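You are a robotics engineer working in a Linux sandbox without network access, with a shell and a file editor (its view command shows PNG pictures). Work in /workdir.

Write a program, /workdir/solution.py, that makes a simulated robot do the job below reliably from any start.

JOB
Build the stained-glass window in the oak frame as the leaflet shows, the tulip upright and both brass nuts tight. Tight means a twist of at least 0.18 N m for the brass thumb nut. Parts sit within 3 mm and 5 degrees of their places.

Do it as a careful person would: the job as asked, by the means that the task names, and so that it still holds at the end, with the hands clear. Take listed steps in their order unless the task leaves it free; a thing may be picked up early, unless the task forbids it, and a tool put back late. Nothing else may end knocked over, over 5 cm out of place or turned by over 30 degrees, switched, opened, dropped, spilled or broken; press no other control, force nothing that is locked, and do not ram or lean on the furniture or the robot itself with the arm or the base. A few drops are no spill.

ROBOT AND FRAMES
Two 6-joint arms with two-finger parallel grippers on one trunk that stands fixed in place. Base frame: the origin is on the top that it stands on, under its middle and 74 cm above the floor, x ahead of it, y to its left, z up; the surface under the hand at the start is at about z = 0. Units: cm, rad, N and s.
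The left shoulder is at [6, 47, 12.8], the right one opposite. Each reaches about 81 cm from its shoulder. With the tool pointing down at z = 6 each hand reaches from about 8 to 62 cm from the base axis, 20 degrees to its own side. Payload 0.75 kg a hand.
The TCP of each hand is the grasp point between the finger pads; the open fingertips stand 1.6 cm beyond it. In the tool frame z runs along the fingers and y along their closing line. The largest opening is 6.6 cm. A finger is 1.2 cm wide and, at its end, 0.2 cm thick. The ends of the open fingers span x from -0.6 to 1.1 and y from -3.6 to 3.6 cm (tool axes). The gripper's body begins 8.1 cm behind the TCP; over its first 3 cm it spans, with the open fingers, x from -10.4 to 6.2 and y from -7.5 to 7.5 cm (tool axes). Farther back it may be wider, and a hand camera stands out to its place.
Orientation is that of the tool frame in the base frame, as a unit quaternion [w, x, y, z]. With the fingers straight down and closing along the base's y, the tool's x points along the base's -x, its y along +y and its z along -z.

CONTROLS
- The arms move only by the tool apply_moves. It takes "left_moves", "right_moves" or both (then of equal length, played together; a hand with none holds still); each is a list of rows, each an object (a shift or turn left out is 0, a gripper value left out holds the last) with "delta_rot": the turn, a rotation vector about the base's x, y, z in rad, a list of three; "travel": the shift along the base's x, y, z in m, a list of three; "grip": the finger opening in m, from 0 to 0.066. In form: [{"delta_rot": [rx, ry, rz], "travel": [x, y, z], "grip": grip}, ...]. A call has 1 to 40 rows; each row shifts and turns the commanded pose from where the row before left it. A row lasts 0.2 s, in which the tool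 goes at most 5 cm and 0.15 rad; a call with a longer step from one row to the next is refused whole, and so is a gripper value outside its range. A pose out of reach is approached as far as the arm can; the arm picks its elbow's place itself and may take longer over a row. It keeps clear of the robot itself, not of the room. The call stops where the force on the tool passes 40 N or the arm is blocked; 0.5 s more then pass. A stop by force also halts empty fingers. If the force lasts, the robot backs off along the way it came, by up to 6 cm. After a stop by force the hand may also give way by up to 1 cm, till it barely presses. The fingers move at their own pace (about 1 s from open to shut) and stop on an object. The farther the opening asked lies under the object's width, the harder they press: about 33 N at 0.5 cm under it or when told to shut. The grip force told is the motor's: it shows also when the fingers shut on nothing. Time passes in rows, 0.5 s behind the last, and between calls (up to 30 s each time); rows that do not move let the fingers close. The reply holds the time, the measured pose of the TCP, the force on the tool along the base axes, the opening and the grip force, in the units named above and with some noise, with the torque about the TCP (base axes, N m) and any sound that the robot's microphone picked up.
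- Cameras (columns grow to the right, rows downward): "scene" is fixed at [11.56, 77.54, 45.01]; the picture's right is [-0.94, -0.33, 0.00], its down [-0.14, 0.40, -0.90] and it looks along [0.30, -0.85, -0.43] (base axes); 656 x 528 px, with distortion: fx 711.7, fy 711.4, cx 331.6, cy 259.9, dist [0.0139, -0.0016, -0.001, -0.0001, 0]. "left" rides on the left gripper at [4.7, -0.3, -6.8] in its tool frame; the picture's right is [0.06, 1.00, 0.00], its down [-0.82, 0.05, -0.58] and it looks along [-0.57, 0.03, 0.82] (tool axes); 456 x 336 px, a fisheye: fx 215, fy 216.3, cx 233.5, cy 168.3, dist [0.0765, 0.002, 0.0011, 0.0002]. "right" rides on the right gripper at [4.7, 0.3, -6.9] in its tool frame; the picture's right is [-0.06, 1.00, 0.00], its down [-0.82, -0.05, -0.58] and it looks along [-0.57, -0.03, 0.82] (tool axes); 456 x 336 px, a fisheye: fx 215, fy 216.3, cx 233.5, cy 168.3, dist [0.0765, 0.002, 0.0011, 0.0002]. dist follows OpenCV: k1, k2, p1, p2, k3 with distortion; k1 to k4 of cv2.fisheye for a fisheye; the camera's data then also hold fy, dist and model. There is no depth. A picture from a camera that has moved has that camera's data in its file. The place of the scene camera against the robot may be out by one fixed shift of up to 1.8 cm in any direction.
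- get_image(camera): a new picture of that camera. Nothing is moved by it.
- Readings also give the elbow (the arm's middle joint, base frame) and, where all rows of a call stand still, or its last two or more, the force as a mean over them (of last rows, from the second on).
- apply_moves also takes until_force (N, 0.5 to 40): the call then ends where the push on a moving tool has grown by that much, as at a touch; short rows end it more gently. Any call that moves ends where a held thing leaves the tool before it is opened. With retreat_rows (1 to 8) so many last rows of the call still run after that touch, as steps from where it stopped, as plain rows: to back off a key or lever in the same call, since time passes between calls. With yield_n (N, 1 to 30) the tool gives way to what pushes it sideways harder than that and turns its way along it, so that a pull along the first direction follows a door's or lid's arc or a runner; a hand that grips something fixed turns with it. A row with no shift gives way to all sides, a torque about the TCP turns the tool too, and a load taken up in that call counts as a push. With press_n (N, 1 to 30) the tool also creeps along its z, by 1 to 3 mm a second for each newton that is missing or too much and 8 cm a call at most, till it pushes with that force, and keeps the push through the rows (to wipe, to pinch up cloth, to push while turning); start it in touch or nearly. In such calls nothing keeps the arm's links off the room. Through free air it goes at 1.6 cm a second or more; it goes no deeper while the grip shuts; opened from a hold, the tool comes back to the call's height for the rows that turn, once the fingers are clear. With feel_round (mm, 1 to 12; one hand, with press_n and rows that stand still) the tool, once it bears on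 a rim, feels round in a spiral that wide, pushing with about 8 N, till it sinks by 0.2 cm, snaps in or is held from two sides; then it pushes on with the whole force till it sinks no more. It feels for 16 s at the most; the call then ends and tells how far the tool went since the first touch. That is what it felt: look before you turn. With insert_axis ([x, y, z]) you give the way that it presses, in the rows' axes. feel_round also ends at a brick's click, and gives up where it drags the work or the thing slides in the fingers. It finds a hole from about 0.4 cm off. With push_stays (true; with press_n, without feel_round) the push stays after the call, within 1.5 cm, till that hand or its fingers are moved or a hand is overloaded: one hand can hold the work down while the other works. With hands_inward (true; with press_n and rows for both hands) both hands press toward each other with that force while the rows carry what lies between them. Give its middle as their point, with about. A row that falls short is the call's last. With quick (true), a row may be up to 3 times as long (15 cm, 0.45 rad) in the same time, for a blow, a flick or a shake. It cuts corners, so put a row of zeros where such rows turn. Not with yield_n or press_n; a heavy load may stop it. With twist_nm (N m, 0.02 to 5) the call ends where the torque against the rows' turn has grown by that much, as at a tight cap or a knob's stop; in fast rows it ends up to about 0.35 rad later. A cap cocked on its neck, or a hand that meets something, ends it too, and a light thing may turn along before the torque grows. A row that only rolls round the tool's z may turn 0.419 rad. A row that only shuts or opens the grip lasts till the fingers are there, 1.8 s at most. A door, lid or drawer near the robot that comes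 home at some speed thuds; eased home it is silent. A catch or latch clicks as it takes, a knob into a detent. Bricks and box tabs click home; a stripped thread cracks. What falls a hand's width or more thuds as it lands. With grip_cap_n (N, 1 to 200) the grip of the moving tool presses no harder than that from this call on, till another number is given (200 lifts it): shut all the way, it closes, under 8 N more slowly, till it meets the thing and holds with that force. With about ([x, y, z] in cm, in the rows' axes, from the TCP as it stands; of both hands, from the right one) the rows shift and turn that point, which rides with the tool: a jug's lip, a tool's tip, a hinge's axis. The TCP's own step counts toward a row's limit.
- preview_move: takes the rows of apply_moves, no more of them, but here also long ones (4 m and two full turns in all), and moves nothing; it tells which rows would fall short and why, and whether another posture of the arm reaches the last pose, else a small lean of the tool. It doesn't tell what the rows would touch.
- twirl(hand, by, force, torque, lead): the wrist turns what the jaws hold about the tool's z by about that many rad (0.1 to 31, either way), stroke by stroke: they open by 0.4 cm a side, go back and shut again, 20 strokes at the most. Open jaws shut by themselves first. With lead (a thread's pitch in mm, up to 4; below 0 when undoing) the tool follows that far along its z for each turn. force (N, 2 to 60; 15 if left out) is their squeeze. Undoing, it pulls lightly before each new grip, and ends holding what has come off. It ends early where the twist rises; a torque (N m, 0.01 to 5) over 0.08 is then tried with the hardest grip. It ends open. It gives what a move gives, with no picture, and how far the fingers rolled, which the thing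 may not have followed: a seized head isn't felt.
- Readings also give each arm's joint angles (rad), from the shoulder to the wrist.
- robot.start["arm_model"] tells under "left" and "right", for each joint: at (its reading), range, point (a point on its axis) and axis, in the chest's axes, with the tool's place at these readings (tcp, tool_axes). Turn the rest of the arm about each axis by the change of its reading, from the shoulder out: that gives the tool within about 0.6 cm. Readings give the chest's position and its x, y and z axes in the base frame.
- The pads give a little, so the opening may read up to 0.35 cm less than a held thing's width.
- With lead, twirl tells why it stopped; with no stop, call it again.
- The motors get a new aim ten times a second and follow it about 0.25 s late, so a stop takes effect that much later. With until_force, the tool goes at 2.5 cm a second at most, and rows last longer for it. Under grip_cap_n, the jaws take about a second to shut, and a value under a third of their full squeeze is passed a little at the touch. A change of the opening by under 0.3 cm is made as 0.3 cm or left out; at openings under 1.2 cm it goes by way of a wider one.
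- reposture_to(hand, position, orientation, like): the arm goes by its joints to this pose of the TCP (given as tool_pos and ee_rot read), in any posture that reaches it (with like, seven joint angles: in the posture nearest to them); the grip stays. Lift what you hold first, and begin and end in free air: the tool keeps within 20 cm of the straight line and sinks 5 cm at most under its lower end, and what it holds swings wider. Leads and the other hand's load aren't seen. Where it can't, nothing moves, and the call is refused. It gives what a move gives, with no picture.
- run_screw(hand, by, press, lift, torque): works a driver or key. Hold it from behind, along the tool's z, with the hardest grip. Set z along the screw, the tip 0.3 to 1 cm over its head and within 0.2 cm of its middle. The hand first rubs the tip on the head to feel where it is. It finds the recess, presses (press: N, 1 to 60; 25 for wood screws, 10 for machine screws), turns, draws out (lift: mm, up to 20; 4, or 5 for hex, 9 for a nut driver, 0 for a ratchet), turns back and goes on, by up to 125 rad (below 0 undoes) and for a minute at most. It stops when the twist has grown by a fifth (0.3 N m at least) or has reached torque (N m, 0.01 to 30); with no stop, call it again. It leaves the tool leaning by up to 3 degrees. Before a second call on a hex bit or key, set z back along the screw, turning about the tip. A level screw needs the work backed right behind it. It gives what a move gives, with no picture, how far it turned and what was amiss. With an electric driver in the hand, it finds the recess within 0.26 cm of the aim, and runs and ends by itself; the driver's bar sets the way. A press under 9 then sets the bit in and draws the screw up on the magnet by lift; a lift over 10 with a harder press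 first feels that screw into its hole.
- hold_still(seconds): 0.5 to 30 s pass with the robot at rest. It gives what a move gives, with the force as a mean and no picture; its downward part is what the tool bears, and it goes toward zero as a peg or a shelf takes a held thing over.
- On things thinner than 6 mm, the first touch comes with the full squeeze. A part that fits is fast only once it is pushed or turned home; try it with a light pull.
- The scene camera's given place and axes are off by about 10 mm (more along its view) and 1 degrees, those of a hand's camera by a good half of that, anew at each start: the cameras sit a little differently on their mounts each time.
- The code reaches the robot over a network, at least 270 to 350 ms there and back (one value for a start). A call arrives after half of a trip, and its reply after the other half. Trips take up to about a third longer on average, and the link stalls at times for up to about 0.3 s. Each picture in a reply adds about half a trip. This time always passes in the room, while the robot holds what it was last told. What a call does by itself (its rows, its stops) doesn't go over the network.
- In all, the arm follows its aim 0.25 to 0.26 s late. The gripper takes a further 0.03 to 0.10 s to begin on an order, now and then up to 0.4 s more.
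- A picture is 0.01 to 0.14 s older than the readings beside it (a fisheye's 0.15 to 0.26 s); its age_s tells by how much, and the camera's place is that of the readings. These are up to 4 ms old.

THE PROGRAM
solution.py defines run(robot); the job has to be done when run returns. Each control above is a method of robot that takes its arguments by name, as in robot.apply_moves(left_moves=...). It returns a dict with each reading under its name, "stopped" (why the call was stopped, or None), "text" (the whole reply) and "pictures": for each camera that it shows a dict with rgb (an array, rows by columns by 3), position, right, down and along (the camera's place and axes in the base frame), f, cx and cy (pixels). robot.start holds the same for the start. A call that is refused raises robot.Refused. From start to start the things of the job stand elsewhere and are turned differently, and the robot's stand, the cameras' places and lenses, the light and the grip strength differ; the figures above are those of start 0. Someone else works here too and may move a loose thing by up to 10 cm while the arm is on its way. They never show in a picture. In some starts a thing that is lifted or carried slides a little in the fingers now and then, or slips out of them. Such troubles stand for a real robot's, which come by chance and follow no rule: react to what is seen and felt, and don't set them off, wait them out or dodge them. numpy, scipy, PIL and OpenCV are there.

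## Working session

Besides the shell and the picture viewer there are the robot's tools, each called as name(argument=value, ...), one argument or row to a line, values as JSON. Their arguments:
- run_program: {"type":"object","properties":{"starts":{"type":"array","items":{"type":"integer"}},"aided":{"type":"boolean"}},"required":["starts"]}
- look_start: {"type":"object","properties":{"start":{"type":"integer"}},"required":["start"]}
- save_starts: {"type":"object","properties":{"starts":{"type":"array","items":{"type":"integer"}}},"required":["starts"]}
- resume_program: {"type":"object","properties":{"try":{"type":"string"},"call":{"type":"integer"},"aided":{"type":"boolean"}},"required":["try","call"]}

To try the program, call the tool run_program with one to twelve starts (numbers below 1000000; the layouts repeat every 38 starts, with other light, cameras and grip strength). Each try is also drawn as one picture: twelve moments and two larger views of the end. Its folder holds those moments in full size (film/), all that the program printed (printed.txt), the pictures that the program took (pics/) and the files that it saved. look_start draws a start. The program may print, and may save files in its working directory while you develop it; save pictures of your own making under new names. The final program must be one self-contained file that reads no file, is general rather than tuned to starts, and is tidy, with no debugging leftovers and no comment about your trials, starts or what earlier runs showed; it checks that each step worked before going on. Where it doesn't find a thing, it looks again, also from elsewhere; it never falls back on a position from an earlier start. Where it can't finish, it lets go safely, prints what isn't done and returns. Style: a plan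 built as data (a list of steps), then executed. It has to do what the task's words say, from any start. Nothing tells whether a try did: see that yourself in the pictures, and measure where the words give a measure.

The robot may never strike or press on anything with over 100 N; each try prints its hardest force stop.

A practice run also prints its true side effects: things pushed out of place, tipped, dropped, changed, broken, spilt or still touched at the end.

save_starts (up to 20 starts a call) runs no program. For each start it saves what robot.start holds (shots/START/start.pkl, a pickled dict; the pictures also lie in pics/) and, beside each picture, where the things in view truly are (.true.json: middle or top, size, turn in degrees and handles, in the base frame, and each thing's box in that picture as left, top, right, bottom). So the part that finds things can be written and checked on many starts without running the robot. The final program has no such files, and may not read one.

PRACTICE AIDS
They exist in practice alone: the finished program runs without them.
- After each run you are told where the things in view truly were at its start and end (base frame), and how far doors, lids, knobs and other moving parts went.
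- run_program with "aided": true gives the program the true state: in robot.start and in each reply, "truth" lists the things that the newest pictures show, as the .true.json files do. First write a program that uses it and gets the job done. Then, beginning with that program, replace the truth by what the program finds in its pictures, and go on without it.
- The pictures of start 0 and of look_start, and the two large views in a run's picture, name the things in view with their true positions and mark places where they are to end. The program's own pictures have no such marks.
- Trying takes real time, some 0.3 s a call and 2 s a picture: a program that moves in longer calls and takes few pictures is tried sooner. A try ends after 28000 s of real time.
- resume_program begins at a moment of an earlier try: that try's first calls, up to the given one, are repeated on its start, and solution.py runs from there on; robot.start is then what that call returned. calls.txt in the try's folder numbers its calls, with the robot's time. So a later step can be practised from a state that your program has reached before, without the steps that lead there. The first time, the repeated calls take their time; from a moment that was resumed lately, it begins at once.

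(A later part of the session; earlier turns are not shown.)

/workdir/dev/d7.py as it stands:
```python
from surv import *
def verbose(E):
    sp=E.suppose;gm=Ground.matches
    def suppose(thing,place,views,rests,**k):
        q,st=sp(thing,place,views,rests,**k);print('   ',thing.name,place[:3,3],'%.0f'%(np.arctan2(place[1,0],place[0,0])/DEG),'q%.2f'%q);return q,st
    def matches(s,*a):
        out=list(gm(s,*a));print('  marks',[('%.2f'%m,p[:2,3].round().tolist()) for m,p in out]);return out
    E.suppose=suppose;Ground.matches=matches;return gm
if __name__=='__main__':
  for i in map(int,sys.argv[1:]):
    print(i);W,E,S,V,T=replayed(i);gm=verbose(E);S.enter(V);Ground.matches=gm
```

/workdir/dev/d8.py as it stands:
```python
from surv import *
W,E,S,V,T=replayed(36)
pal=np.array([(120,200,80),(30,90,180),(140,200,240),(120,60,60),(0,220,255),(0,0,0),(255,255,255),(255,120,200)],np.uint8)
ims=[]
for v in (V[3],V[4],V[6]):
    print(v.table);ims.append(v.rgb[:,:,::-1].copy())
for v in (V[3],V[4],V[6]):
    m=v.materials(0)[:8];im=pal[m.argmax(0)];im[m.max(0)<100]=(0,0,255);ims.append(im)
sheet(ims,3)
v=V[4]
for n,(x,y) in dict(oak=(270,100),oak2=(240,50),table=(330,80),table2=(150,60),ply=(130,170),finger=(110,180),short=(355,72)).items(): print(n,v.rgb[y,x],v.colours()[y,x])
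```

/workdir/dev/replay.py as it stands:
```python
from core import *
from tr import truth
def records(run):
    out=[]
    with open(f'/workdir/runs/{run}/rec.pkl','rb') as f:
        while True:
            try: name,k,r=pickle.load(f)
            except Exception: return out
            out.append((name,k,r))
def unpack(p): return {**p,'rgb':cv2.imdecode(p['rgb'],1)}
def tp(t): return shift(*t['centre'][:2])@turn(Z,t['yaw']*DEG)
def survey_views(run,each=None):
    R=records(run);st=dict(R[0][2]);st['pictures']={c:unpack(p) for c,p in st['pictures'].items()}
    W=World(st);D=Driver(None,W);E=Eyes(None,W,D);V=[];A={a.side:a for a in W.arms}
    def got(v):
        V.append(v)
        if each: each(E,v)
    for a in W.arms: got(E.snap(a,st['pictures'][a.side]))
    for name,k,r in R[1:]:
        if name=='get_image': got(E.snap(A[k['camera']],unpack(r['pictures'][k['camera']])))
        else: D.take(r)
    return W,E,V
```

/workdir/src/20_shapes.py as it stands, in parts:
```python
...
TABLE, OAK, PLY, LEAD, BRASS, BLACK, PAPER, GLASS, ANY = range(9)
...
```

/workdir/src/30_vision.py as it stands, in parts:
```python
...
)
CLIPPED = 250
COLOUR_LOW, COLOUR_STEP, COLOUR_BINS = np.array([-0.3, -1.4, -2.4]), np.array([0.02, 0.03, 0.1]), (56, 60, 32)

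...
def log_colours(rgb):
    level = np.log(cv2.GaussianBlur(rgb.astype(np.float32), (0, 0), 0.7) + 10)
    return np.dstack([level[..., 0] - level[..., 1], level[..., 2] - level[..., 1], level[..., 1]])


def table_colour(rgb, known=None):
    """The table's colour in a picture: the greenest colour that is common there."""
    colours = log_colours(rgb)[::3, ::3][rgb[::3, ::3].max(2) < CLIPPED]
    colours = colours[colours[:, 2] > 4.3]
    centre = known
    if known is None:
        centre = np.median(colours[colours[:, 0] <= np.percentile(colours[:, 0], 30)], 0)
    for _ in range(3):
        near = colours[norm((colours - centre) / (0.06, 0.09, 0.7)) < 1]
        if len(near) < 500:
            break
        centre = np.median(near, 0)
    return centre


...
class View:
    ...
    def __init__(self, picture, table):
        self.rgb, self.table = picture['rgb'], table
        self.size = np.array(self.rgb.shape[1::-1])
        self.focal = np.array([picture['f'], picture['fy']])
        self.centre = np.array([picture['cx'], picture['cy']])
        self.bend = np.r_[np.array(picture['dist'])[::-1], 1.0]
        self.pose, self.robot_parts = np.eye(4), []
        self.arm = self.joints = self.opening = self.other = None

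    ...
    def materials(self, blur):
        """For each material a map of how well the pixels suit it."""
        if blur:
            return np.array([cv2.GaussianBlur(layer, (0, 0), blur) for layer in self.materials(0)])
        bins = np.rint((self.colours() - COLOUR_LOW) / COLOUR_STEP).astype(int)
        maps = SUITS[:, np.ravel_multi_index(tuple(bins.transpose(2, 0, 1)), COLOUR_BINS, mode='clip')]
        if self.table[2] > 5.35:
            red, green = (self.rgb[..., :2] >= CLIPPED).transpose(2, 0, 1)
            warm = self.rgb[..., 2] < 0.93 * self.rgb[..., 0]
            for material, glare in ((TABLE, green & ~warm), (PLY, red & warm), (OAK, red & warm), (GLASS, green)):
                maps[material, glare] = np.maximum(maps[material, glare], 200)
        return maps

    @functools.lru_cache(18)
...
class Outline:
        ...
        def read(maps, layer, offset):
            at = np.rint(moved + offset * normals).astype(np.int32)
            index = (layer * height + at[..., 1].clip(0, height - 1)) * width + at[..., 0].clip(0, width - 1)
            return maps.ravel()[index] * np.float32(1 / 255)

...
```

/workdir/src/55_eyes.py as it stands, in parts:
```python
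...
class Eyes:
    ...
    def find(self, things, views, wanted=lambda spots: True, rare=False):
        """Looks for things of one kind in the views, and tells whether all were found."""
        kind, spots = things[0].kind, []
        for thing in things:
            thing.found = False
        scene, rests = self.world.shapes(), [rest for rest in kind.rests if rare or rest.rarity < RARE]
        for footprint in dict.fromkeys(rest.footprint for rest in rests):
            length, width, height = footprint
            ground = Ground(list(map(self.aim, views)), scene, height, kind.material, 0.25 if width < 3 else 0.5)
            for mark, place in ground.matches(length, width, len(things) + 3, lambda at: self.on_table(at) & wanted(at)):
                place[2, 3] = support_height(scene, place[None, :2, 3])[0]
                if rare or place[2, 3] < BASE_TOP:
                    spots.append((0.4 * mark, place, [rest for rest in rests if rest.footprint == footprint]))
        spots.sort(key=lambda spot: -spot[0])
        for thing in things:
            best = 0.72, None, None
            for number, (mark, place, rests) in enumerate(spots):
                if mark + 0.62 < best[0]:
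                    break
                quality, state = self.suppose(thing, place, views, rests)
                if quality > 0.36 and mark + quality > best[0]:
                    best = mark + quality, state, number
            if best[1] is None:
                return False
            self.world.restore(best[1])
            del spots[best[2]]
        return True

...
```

View /workdir/tmp/s.png

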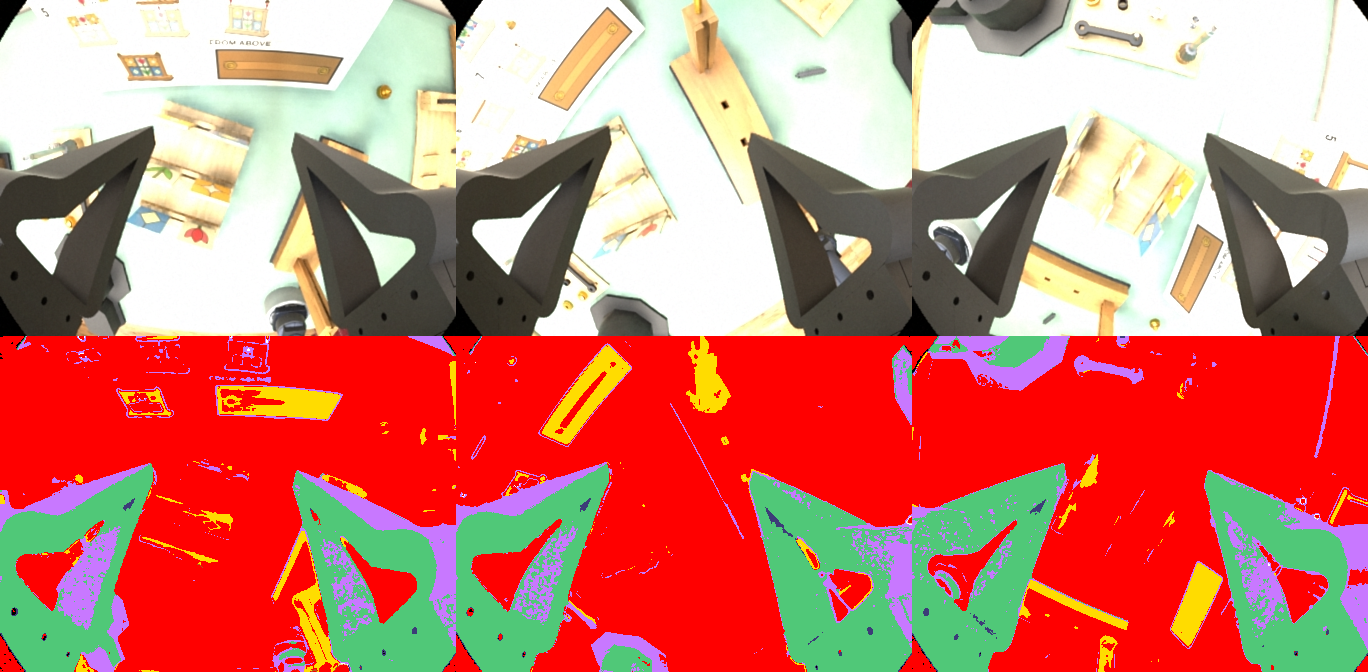

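```bash
cd /workdir && python3 - <<'E'
p='src/30_vision.py';s=open(p).read()
s=s.replace("""    colours = log_colours(rgb)[::3, ::3][rgb[::3, ::3].max(2) < CLIPPED]
""","""    if known is GLARING or known is None and np.mean(rgb.min(2) >= CLIPPED) > 0.3:
        return GLARING
    colours = log_colours(rgb)[::3, ::3].reshape(-1, 3)
""")
s=s.replace("""CLIPPED = 250
""","""CLIPPED, GLARING = 250, np.array([-0.12, -0.12, 5.8])
""")
s=s.replace('''is common there."""''','''is common there, unless the camera is overexposed."""''')
s=s.replace("""        self.rgb, self.table = picture['rgb'], table
""","""        self.rgb, self.table = picture['rgb'], table
        if table is GLARING:
            self.rgb = self.rgb + np.maximum(self.rgb - np.float32(170), 0) ** 2 / 95
""")
a=s.index("        if self.table[2] > 5.35:");b=s.index("        return maps\n")
s=s[:a]+"""        if self.table is GLARING:
            red, green, blue = self.rgb.transpose(2, 0, 1)
            for material, glare in ((TABLE, (green > 290) & (red < 1.03 * blue)), (PLY, (red > 290) & (red > 1.03 * blue)),
                                    (OAK, (red > 290) & (red > 1.4 * blue)), (GLASS, green > 290)):
                maps[material, glare] = 255
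"""+s[b:]
open(p,'w').write(s)
p='src/55_eyes.py';s=open(p).read()
s=s.replace("spots.append((0.4 * mark, place,","spots.append((mark, place,")
s=s.replace("""            best = 0.72, None, None
""","""            best = 1.1, None, None
""").replace("if mark + 0.62 < best[0]:","if mark + 0.33 < best[0]:").replace("""if quality > 0.36 and mark + quality > best[0]:
                    best = mark + quality, state, number""","""if quality > 0.3 and mark + quality / 2 > best[0]:
                    best = mark + quality / 2, state, number""")
open(p,'w').write(s)
E
cd dev; sed -i 's/ims.append(v.rgb\[:,:,::-1\].copy())/ims.append(np.uint8(v.rgb[:,:,::-1]*.75))/' d8.py; python3 d8.py; python3 d7.py 36 | head -20;  python3 surv.py 36
```

```text
[-0.12 -0.12  5.8 ]
[-0.12 -0.12  5.8 ]
[-0.12 -0.12  5.8 ]
oak [291.58 216.17 134.  ] [ 0.36 -0.37 -0.36]
oak2 [331.05 221.41 138.  ] [ 0.49 -0.34 -0.39]
table [320.06 325.52 322.78] [0.11 0.12 0.02]
table2 [156. 136. 111.] [ 0.25 -0.05 -0.54]
ply [23. 23. 19.] [ 0.15  0.   -2.24]
finger [57. 54. 49.] [ 0.16  0.04 -1.64]
short [161. 158. 158.] [ 0.13  0.11 -0.69]
36
  marks [('1.25', [22.0, -4.0]), ('0.96', [36.0, -29.0]), ('0.87', [30.0, -6.0]), ('0.84', [14.0, -2.0])]
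    oak frame [22. -4.  0.] 162 q0.78
  marks [('1.24', [36.0, -34.0]), ('1.09', [40.0, -33.0]), ('1.09', [32.0, 20.0]), ('0.84', [30.0, -34.0])]
    pane rack [ 35.5 -33.5   0. ] 96 q0.49
  marks [('1.34', [37.0, -33.0]), ('0.99', [30.0, 20.0]), ('0.95', [42.0, -32.0]), ('0.94', [32.0, -34.0])]
    strip board [ 37.  -33.    0.8] 96 q0.63
  marks [('1.20', [54.0, -37.0]), ('0.97', [48.0, -38.0]), ('0.92', [62.0, -37.0]), ('0.88', [36.0, -26.0])]
    top rail [ 54.5  -37.25   0.  ] 4 q0.51
  marks [('1.28', [35.0, -49.0]), ('1.24', [47.0, -15.0]), ('0.67', [65.0, -36.0]), ('0.62', [62.0, -36.0]), ('0.61', [59.0, -37.0])]
    brass nut [ 35.25 -49.25   0.  ] 120 q0.69
    brass nut [ 47.25 -15.25   0.  ] 120 q0.76
  marks [('1.18', [28.0, -38.0]), ('1.18', [21.0, -20.0]), ('1.12', [38.0, -40.0]), ('1.07', [57.0, -39.0]), ('1.04', [54.0, -40.0]), ('0.92', [51.0, -40.0])]
    short strip [ 28.  -38.    0.8] 72 q-0.02
    short strip [ 21.   -19.75   0.  ] 60 q0.57
    short strip [ 28.  -38.    0.8] 72 q-0.18
    short strip [ 37.75 -40.     0.8 ] 108 q0.19
    short strip [ 57. -39.   0.] 6 q0.19
    short strip [ 53.75 -39.5    0.  ] 12 q0.38
    short strip [ 51.25 -40.     0.  ] 12 q0.29
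36 True 16s W(2,22;-90) [(array([56., 16.]), -90.0)] [-70.  68. -13.]  amber pane@(30,16):[ 14.9 -52.8   0. ] y23 t0/0 blue pane@(38,13):[ -1.6 -51.    0. ] y23 t0/0 blue pane@(38,13):[-10.1 -51.7   0. ] y23 t0/0 amber pane@(30,16):[ 14.2 -44.3   0. ] y23 t0/0 tulip pane@(22,18):[ 13.8 -47.6   0. ] y23 t0/0 leaf pane@(32,24):[ -5.5 -54.    0. ] y23 t0/0 short@(37,-40):[16.6  0.2 -0.9] y84 t4/0 short@(37,-40):[14.2 -0.4 -0.8] y-88 t1/0
```

View /workdir/tmp/s.png

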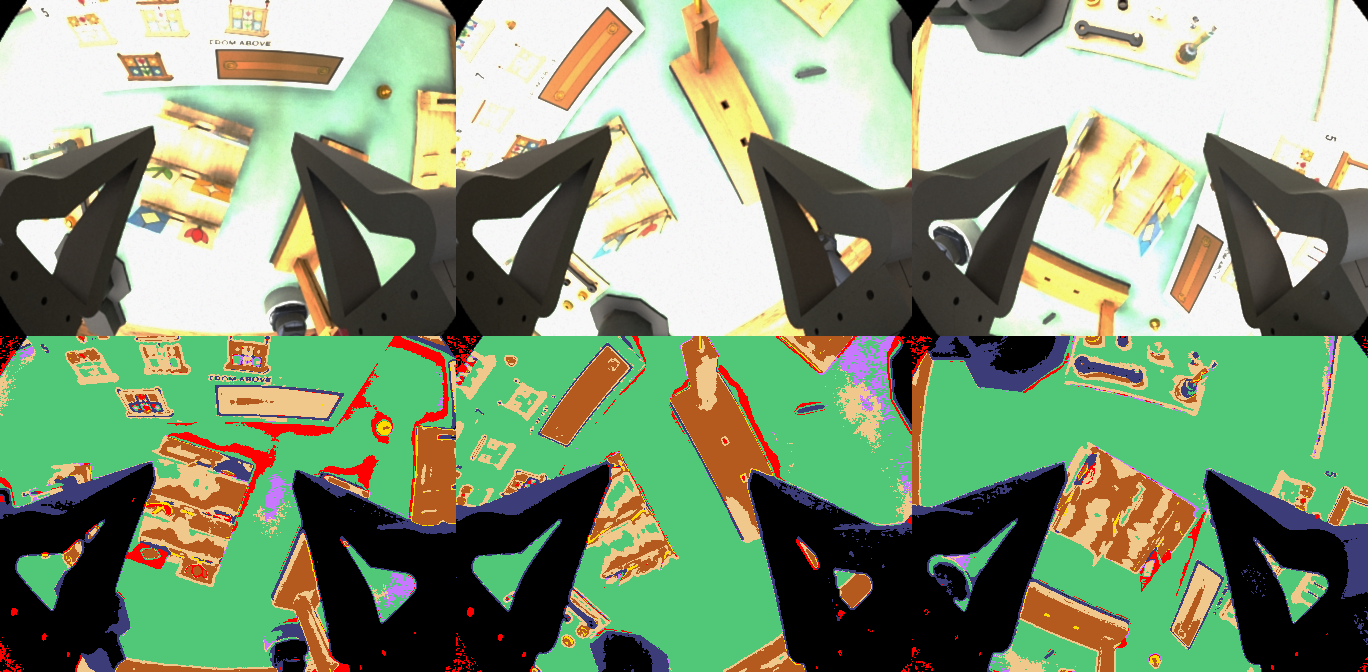

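```bash
cd /workdir && grep -h "pic\|held\|over\|placed" runs/014_start0/log.txt | cut -c1-110 | awk 'NR%1==0' | sed 's/  pic //' | tr '\n' ';' | cut -c1-5200; echo; cat runs/014_start*/log.txt runs/01[56]*/log.txt | grep pic | python3 -c "
import sys,re,collections,numpy as np
d=collections.defaultdict(list)
for l in sys.stdin:
    for n,q in re.findall(r' ([a-z]{2})([01]\.\d\d)',l): d[n].append(float(q))
for n,v in d.items(): v=[x for x in v if x>0];print(n,len(v),np.percentile(v,[0,2,10,50,90]).round(2))
"; cat dev/h_4.py | head -30
```

```text
24 r  oa0.79 pa0.40 pa0.81 st0.48 st0.77 to0.76 sh0.71 sh0.89;28 r  st0.91 lo0.90;30 r  st0.94 lo0.87;held long strip right 1.16 [-0.11  0.    0.06 -0.01  0.01  0.  ];CK 34 (0, 'held') t=115 cpu=17;34 r  lo0.85;over 0.0 True entry 2.56 lean 50.6;CK 37 (0, 'over') t=132 cpu=17;39 r  lo0.89;40 l  oa0.71 lo0.60;49 r  oa0.91 lo0.91;placed [-0.01 -0.    0.05 -0.19 -0.02 -0.23] ([36.7, -3.6, 10.0], -92.0, 0, [0.8, 19.3]);50 l  oa0.72 lo0.63;56 r  st0.95 lo0.88;58 r  st0.95 lo0.86;held long strip right 1.16 [ 0.06 -0.13  0.01 -0.01 -0.01  0.  ];CK 63 (1, 'held') t=187 cpu=19;63 r  lo0.87;over 0.0 True entry 2.56 lean 50.97;CK 67 (1, 'over') t=206 cpu=20;69 r  lo0.82;70 l  oa0.79 lo0.71 lo0.65;77 r  oa0.79 lo0.86 lo0.64;placed [ 0.    0.01  0.03  0.06  0.12 -0.21] ([37.0, 2.9, 10.0], -92.0, 0, [0.8, 19.3]);78 l  oa0.79 lo0.67 lo0.71;85 l  pa0.85 bl0.75;87 l  pa0.87 bl0.71;held blue pane left 0.31 [-0.12 -0.04  0.1  -0.01  0.01  0.  ];CK 91 (2, 'held') t=258 cpu=24;91 l  bl0.66;over 9.5 False entry 15.92 lean 39.54;CK 93 (2, 'over') t=265 cpu=24;95 l  bl0.75 oa0.85 lo0.00 lo0.00;106 l  oa0.83 bl0.00 lo0.00 lo0.76;placed [-0.01 -0.02 -0.09 -0.13  0.05 -0.24] ([36.6, -6.8, 7.2], -92.0, 0, [3.4, 11.0]);107 r  oa0.89 bl0.84 lo0.47 lo0.66;113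 l  pa0.83 le0.70;115 l  pa0.84 le0.66;held leaf pane left 0.31 [-0.39  0.17  0.29  0.03  0.05  0.01];CK 119 (3, 'held') t=322 cpu=26;119 l  le0.44 le0.48;over 7.5 True entry 15.92 lean 32.62;CK 123 (3, 'over') t=345 cpu=27;125 l  le0.39 le0.43;126 r  oa0.74 lo0.75 lo0.71 le0.26;138 l  le0.39 le0.18;139 r  oa0.74 lo0.78 lo0.69 le0.45;151 l  oa0.81 bl0.00 le0.76 lo0.71 lo0.76;placed [ 0.    0.02  0.   -0.08  0.08 -0.32] ([36.8, -0.4, 7.2], 88.0, 0, [3.4, 11.0]);152 r  oa0.76 bl0.61 le0.00 lo0.63 lo0.71;158 l  pa0.87 bl0.78;160 l  pa0.85 bl0.61;held blue pane left 0.31 [-0.07 -0.02  0.08 -0.    0.    0.01];CK 165 (4, 'held') t=437 cpu=30;165 l  bl0.67;over 7.5 True entry 15.92 lean 9.95;CK 169 (4, 'over') t=460 cpu=30;171 l  bl0.56;172 r  oa0.95 lo0.84 lo0.83 bl0.53;184 l  oa0.71 bl0.00 le0.78 bl0.59 lo0.69 lo0.32;placed [ 0.02  0.04 -0.09  0.09  0.55 -0.22] ([37.0, 6.1, 7.2], 88.0, 0, [3.4, 11.0]);185 r  oa0.89 bl0.00 le0.00 bl0.00 lo0.81 lo0.78;190 r ;193 r  sh0.82 sh0.56;197 r ;199 r  sh0.72 sh0.58;205 l ;207 l  sh0.73 sh0.56;214 r  sh0.65;216 r  sh0.62;held short strip right 0.78 [ 0.11  0.01 -0.02  0.01 -0.02 -0.01];CK 220 (5, 'held') t=599 cpu=40;220 r  sh0.69;over 0.5 False entry 8.77 lean 0.97;CK 223 (5, 'over') t=614 cpu=40;225 r  sh0.57 oa0.76 lo0.00 lo0.59;236 r  sh0.59 oa0.76 lo0.00 lo0.64;252 r  sh0.57 oa0.76 lo0.00 lo0.66;264 r  sh0.55 oa0.78 lo0.00 lo0.65;283 r  sh0.52 oa0.74 lo0.00 lo0.62;305 r  oa0.82 bl0.00 le0.90 bl0.00 lo0.00 lo0.66 sh0.72;placed [-0.02 -0.02 -0.02 -6.71 -0.01  0.68] ([36.6, -6.7, 11.3], -92.0, 0, [10.7, 11.9]);306 l  oa0.85 bl0.00 le0.00 bl0.00 lo0.79 lo0.86 sh0.00;313 l  sh0.84;315 l  sh0.78;held short strip left 0.78 [-0.04 -0.01  0.11 -0.   -0.01  0.  ];CK 319 (6, 'held') t=855 cpu=44;319 l  sh0.71;over 2.0 True entry 8.77 lean 20.87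;CK 323 (6, 'over') t=879 cpu=45;325 l  sh0.62;326 r  oa0.75 lo0.48 lo0.73 sh0.67;342 l  oa0.87 bl0.00 le0.00 bl0.00 lo0.65 lo0.70 sh0.70 sh0.00;placed [-0.   -0.09 -0.02  2.74  0.01 -0.1 ] ([36.8, -0.4, 11.3], 88.0, 0, [10.7, 11.9]);343 r  oa0.74 bl0.00 le0.00 bl0.00 lo0.48 lo0.73 sh0.74 sh0.00;350 l  sh0.60;352 l  sh0.61;held short strip left 0.78 [ 0.13 -0.01  0.08 -0.    0.01 -0.01];CK 356 (7, 'held') t=956 cpu=48;356 l  sh0.68;over 0.5 False entry 8.77 lean 1.69;CK 358 (7, 'over') t=967 cpu=48;360 l  sh0.55 oa0.69 lo0.46 lo0.00;369 l  oa0.83 bl0.00 le0.00 bl0.00 lo0.51 lo0.00 sh0.44 sh0.00 sh0.67;placed [ 0.02  0.01 -0.01  0.1  -0.03  0.13] ([37.0, 6.0, 11.3], 88.0, 0, [10.7, 11.9]);370 r  oa0.86 bl0.84 le0.00 bl0.00 lo0.96 lo0.74 sh0.00 sh0.51 sh0.00;375 l  pa0.90 am0.69;377 l  pa0.88 am0.64;held amber pane left 0.31 [ 0.12  0.05 -0.01  0.01 -0.    0.  ];CK 381 (8, 'held') t=1012 cpu=50;381 l  am0.50;over 1.5 True entry 8.02 lean 39.13;CK 386 (8, 'over') t=1038 cpu=51;388 l  am0.74;389 r  oa0.69 lo0.60 lo0.40 am0.65;398 l  oa0.81 bl0.00 am0.84 le0.00 bl0.00 lo0.00 lo0.00 sh0.00 sh0.00 sh0.00;placed [ 0.   -0.02  0.25 -0.07  0.07  0.22] ([36.6, -6.7, 15.4], 88.0, 0, [11.6, 19.2]);399 r  oa0.67 bl0.00 am0.71 le0.00 bl0.00 lo0.47 lo0.64 sh0.00 sh0.56 sh0.00;406 l  pa0.88 tu0.60;408 l  pa0.88 tu0.59;held tulip pane left 0.31 [-0.11 -0.02  0.08 -0.    0.01  0.01];CK 412 (9, 'held') t=1093 cpu=53;412 l  tu0.59;over 1.0 True entry 8.02 lean 29.72;CK 415 (9, 'over') t=1108 cpu=54;417 l  tu0.66;418 r  oa0.80 lo0.67 lo0.53 tu0.60;429 l  oa0.84 bl0.00 tu0.76 am0.95 le0.00 bl0.00 lo0.64 lo0.68 sh0.00 sh0.00 sh0.00;placed [-0.02  0.03  0.28 -0.21 -0.32  0.16] ([36.8, -0.4, 15.4], -92.0, 0, [11.6, 19.2]);430 r  oa0.84 bl0.00 tu0.87 am0.84 le0.91 bl0.00 lo0.70 lo0.53 sh0.00 sh0.00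 sh0.71;437 l  pa0.82 am0.72;439 l  pa0.80 am0.65;held amber pane left 0.31 [ 0.13  0.25  0.05  0.03 -0.   -0.  ];CK 443 (10, 'held') t=1172 cpu=56;443 l  am0.58;over 1.0 True entry 8.02 lean 10.99;CK 447 (10, 'over') t=1192 cpu=56;449 l  am0.48;450 r  oa0.74 lo0.79 lo0.75 am0.57;461 l  oa0.72 bl0.00 am0.84 tu0.94 am0.00 le0.00 bl0.00 lo0.71 lo0.

oa 123 [0.55 0.59 0.67 0.75 0.85]
pa 41 [0.4  0.42 0.73 0.8  0.88]
st 30 [0.47 0.48 0.53 0.88 0.94]
to 16 [0.24 0.28 0.52 0.75 0.89]
sh 137 [0.01 0.28 0.43 0.64 0.78]
lo 229 [0.27 0.37 0.5  0.7  0.88]
bl 49 [0.53 0.56 0.59 0.74 0.83]
le 35 [0.18 0.23 0.39 0.59 0.89]
am 24 [0.45 0.46 0.52 0.66 0.85]
tu 30 [0.34 0.39 0.47 0.6  0.75]
br 16 [0.56 0.57 0.59 0.76 0.81]
def run(robot):
    robot=Recorder(robot);B,S,k0=resume(robot)
    D=B.driver;f=D.follow;cur={}
    def st(tag): m=B.miss(*cur['sp']);a=cur['a'];log('   ',tag,robot.n,m[:,0].mean(),m[:,1],'z',m[:,2],'F',force(B,a),'M',np.array(robot.last[a.side+'_wrist_torque']),extra(robot.last))
    def follow(arm,j,touching=False,**k):
        r=f(arm,j,touching,**k)
        if cur: st('touch' if touching else 'move ')
        return r
    D.follow=follow
    try:
      for k,step in list(enumerate(PLAN))[k0:13]:
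        part=B.fetch(step);arm=part.parent;log('held',step.part,arm.side,arm.opening,twist_of(arm.grip.tool@part.place));dump(B,(k,'held'))
        seat,release=B.bring_over(step,part);log('over',release,B.watching,'entry',seat.entry,'lean',np.arccos(-arm.world()[2,2])/DEG);dump(B,(k,'over'))
        cur.update(sp=(step,part),a=arm)
        if k==12:
            B.enter(step,part,seat.entry,[seat.entry+.1]);dump(B,(k,'on'))
            for d in(.15,.4,.7): B.plunge(step,part,[seat.entry-d],(0,0));B.watch(part);st('seen')
            break
        B.insert(step,part,seat,release);cur.clear()
        B.hands.let_go(arm,B.frame);B.hands.back_off(arm,5);part.built=True
        B.world.loosen(B.frame,spread(.05,.05,0,0,0,.2))
        B.world.reset(part,B.frame,step.place,spread(.08,.08,.3,2,1,1))
        for a in (arm,arm.other): B.hands.look(a,B.frame,*B.built())
        log('placed',twist_of(invert(step.place)@part.place)*[1,1,1,57.3,57.3,57.3],truth_of(B,step.part.split()[0],part.middle()));dump(B,(k+1))
    except Trouble as e: log('TROUBLE',e);print(e)
    S.flush()
```

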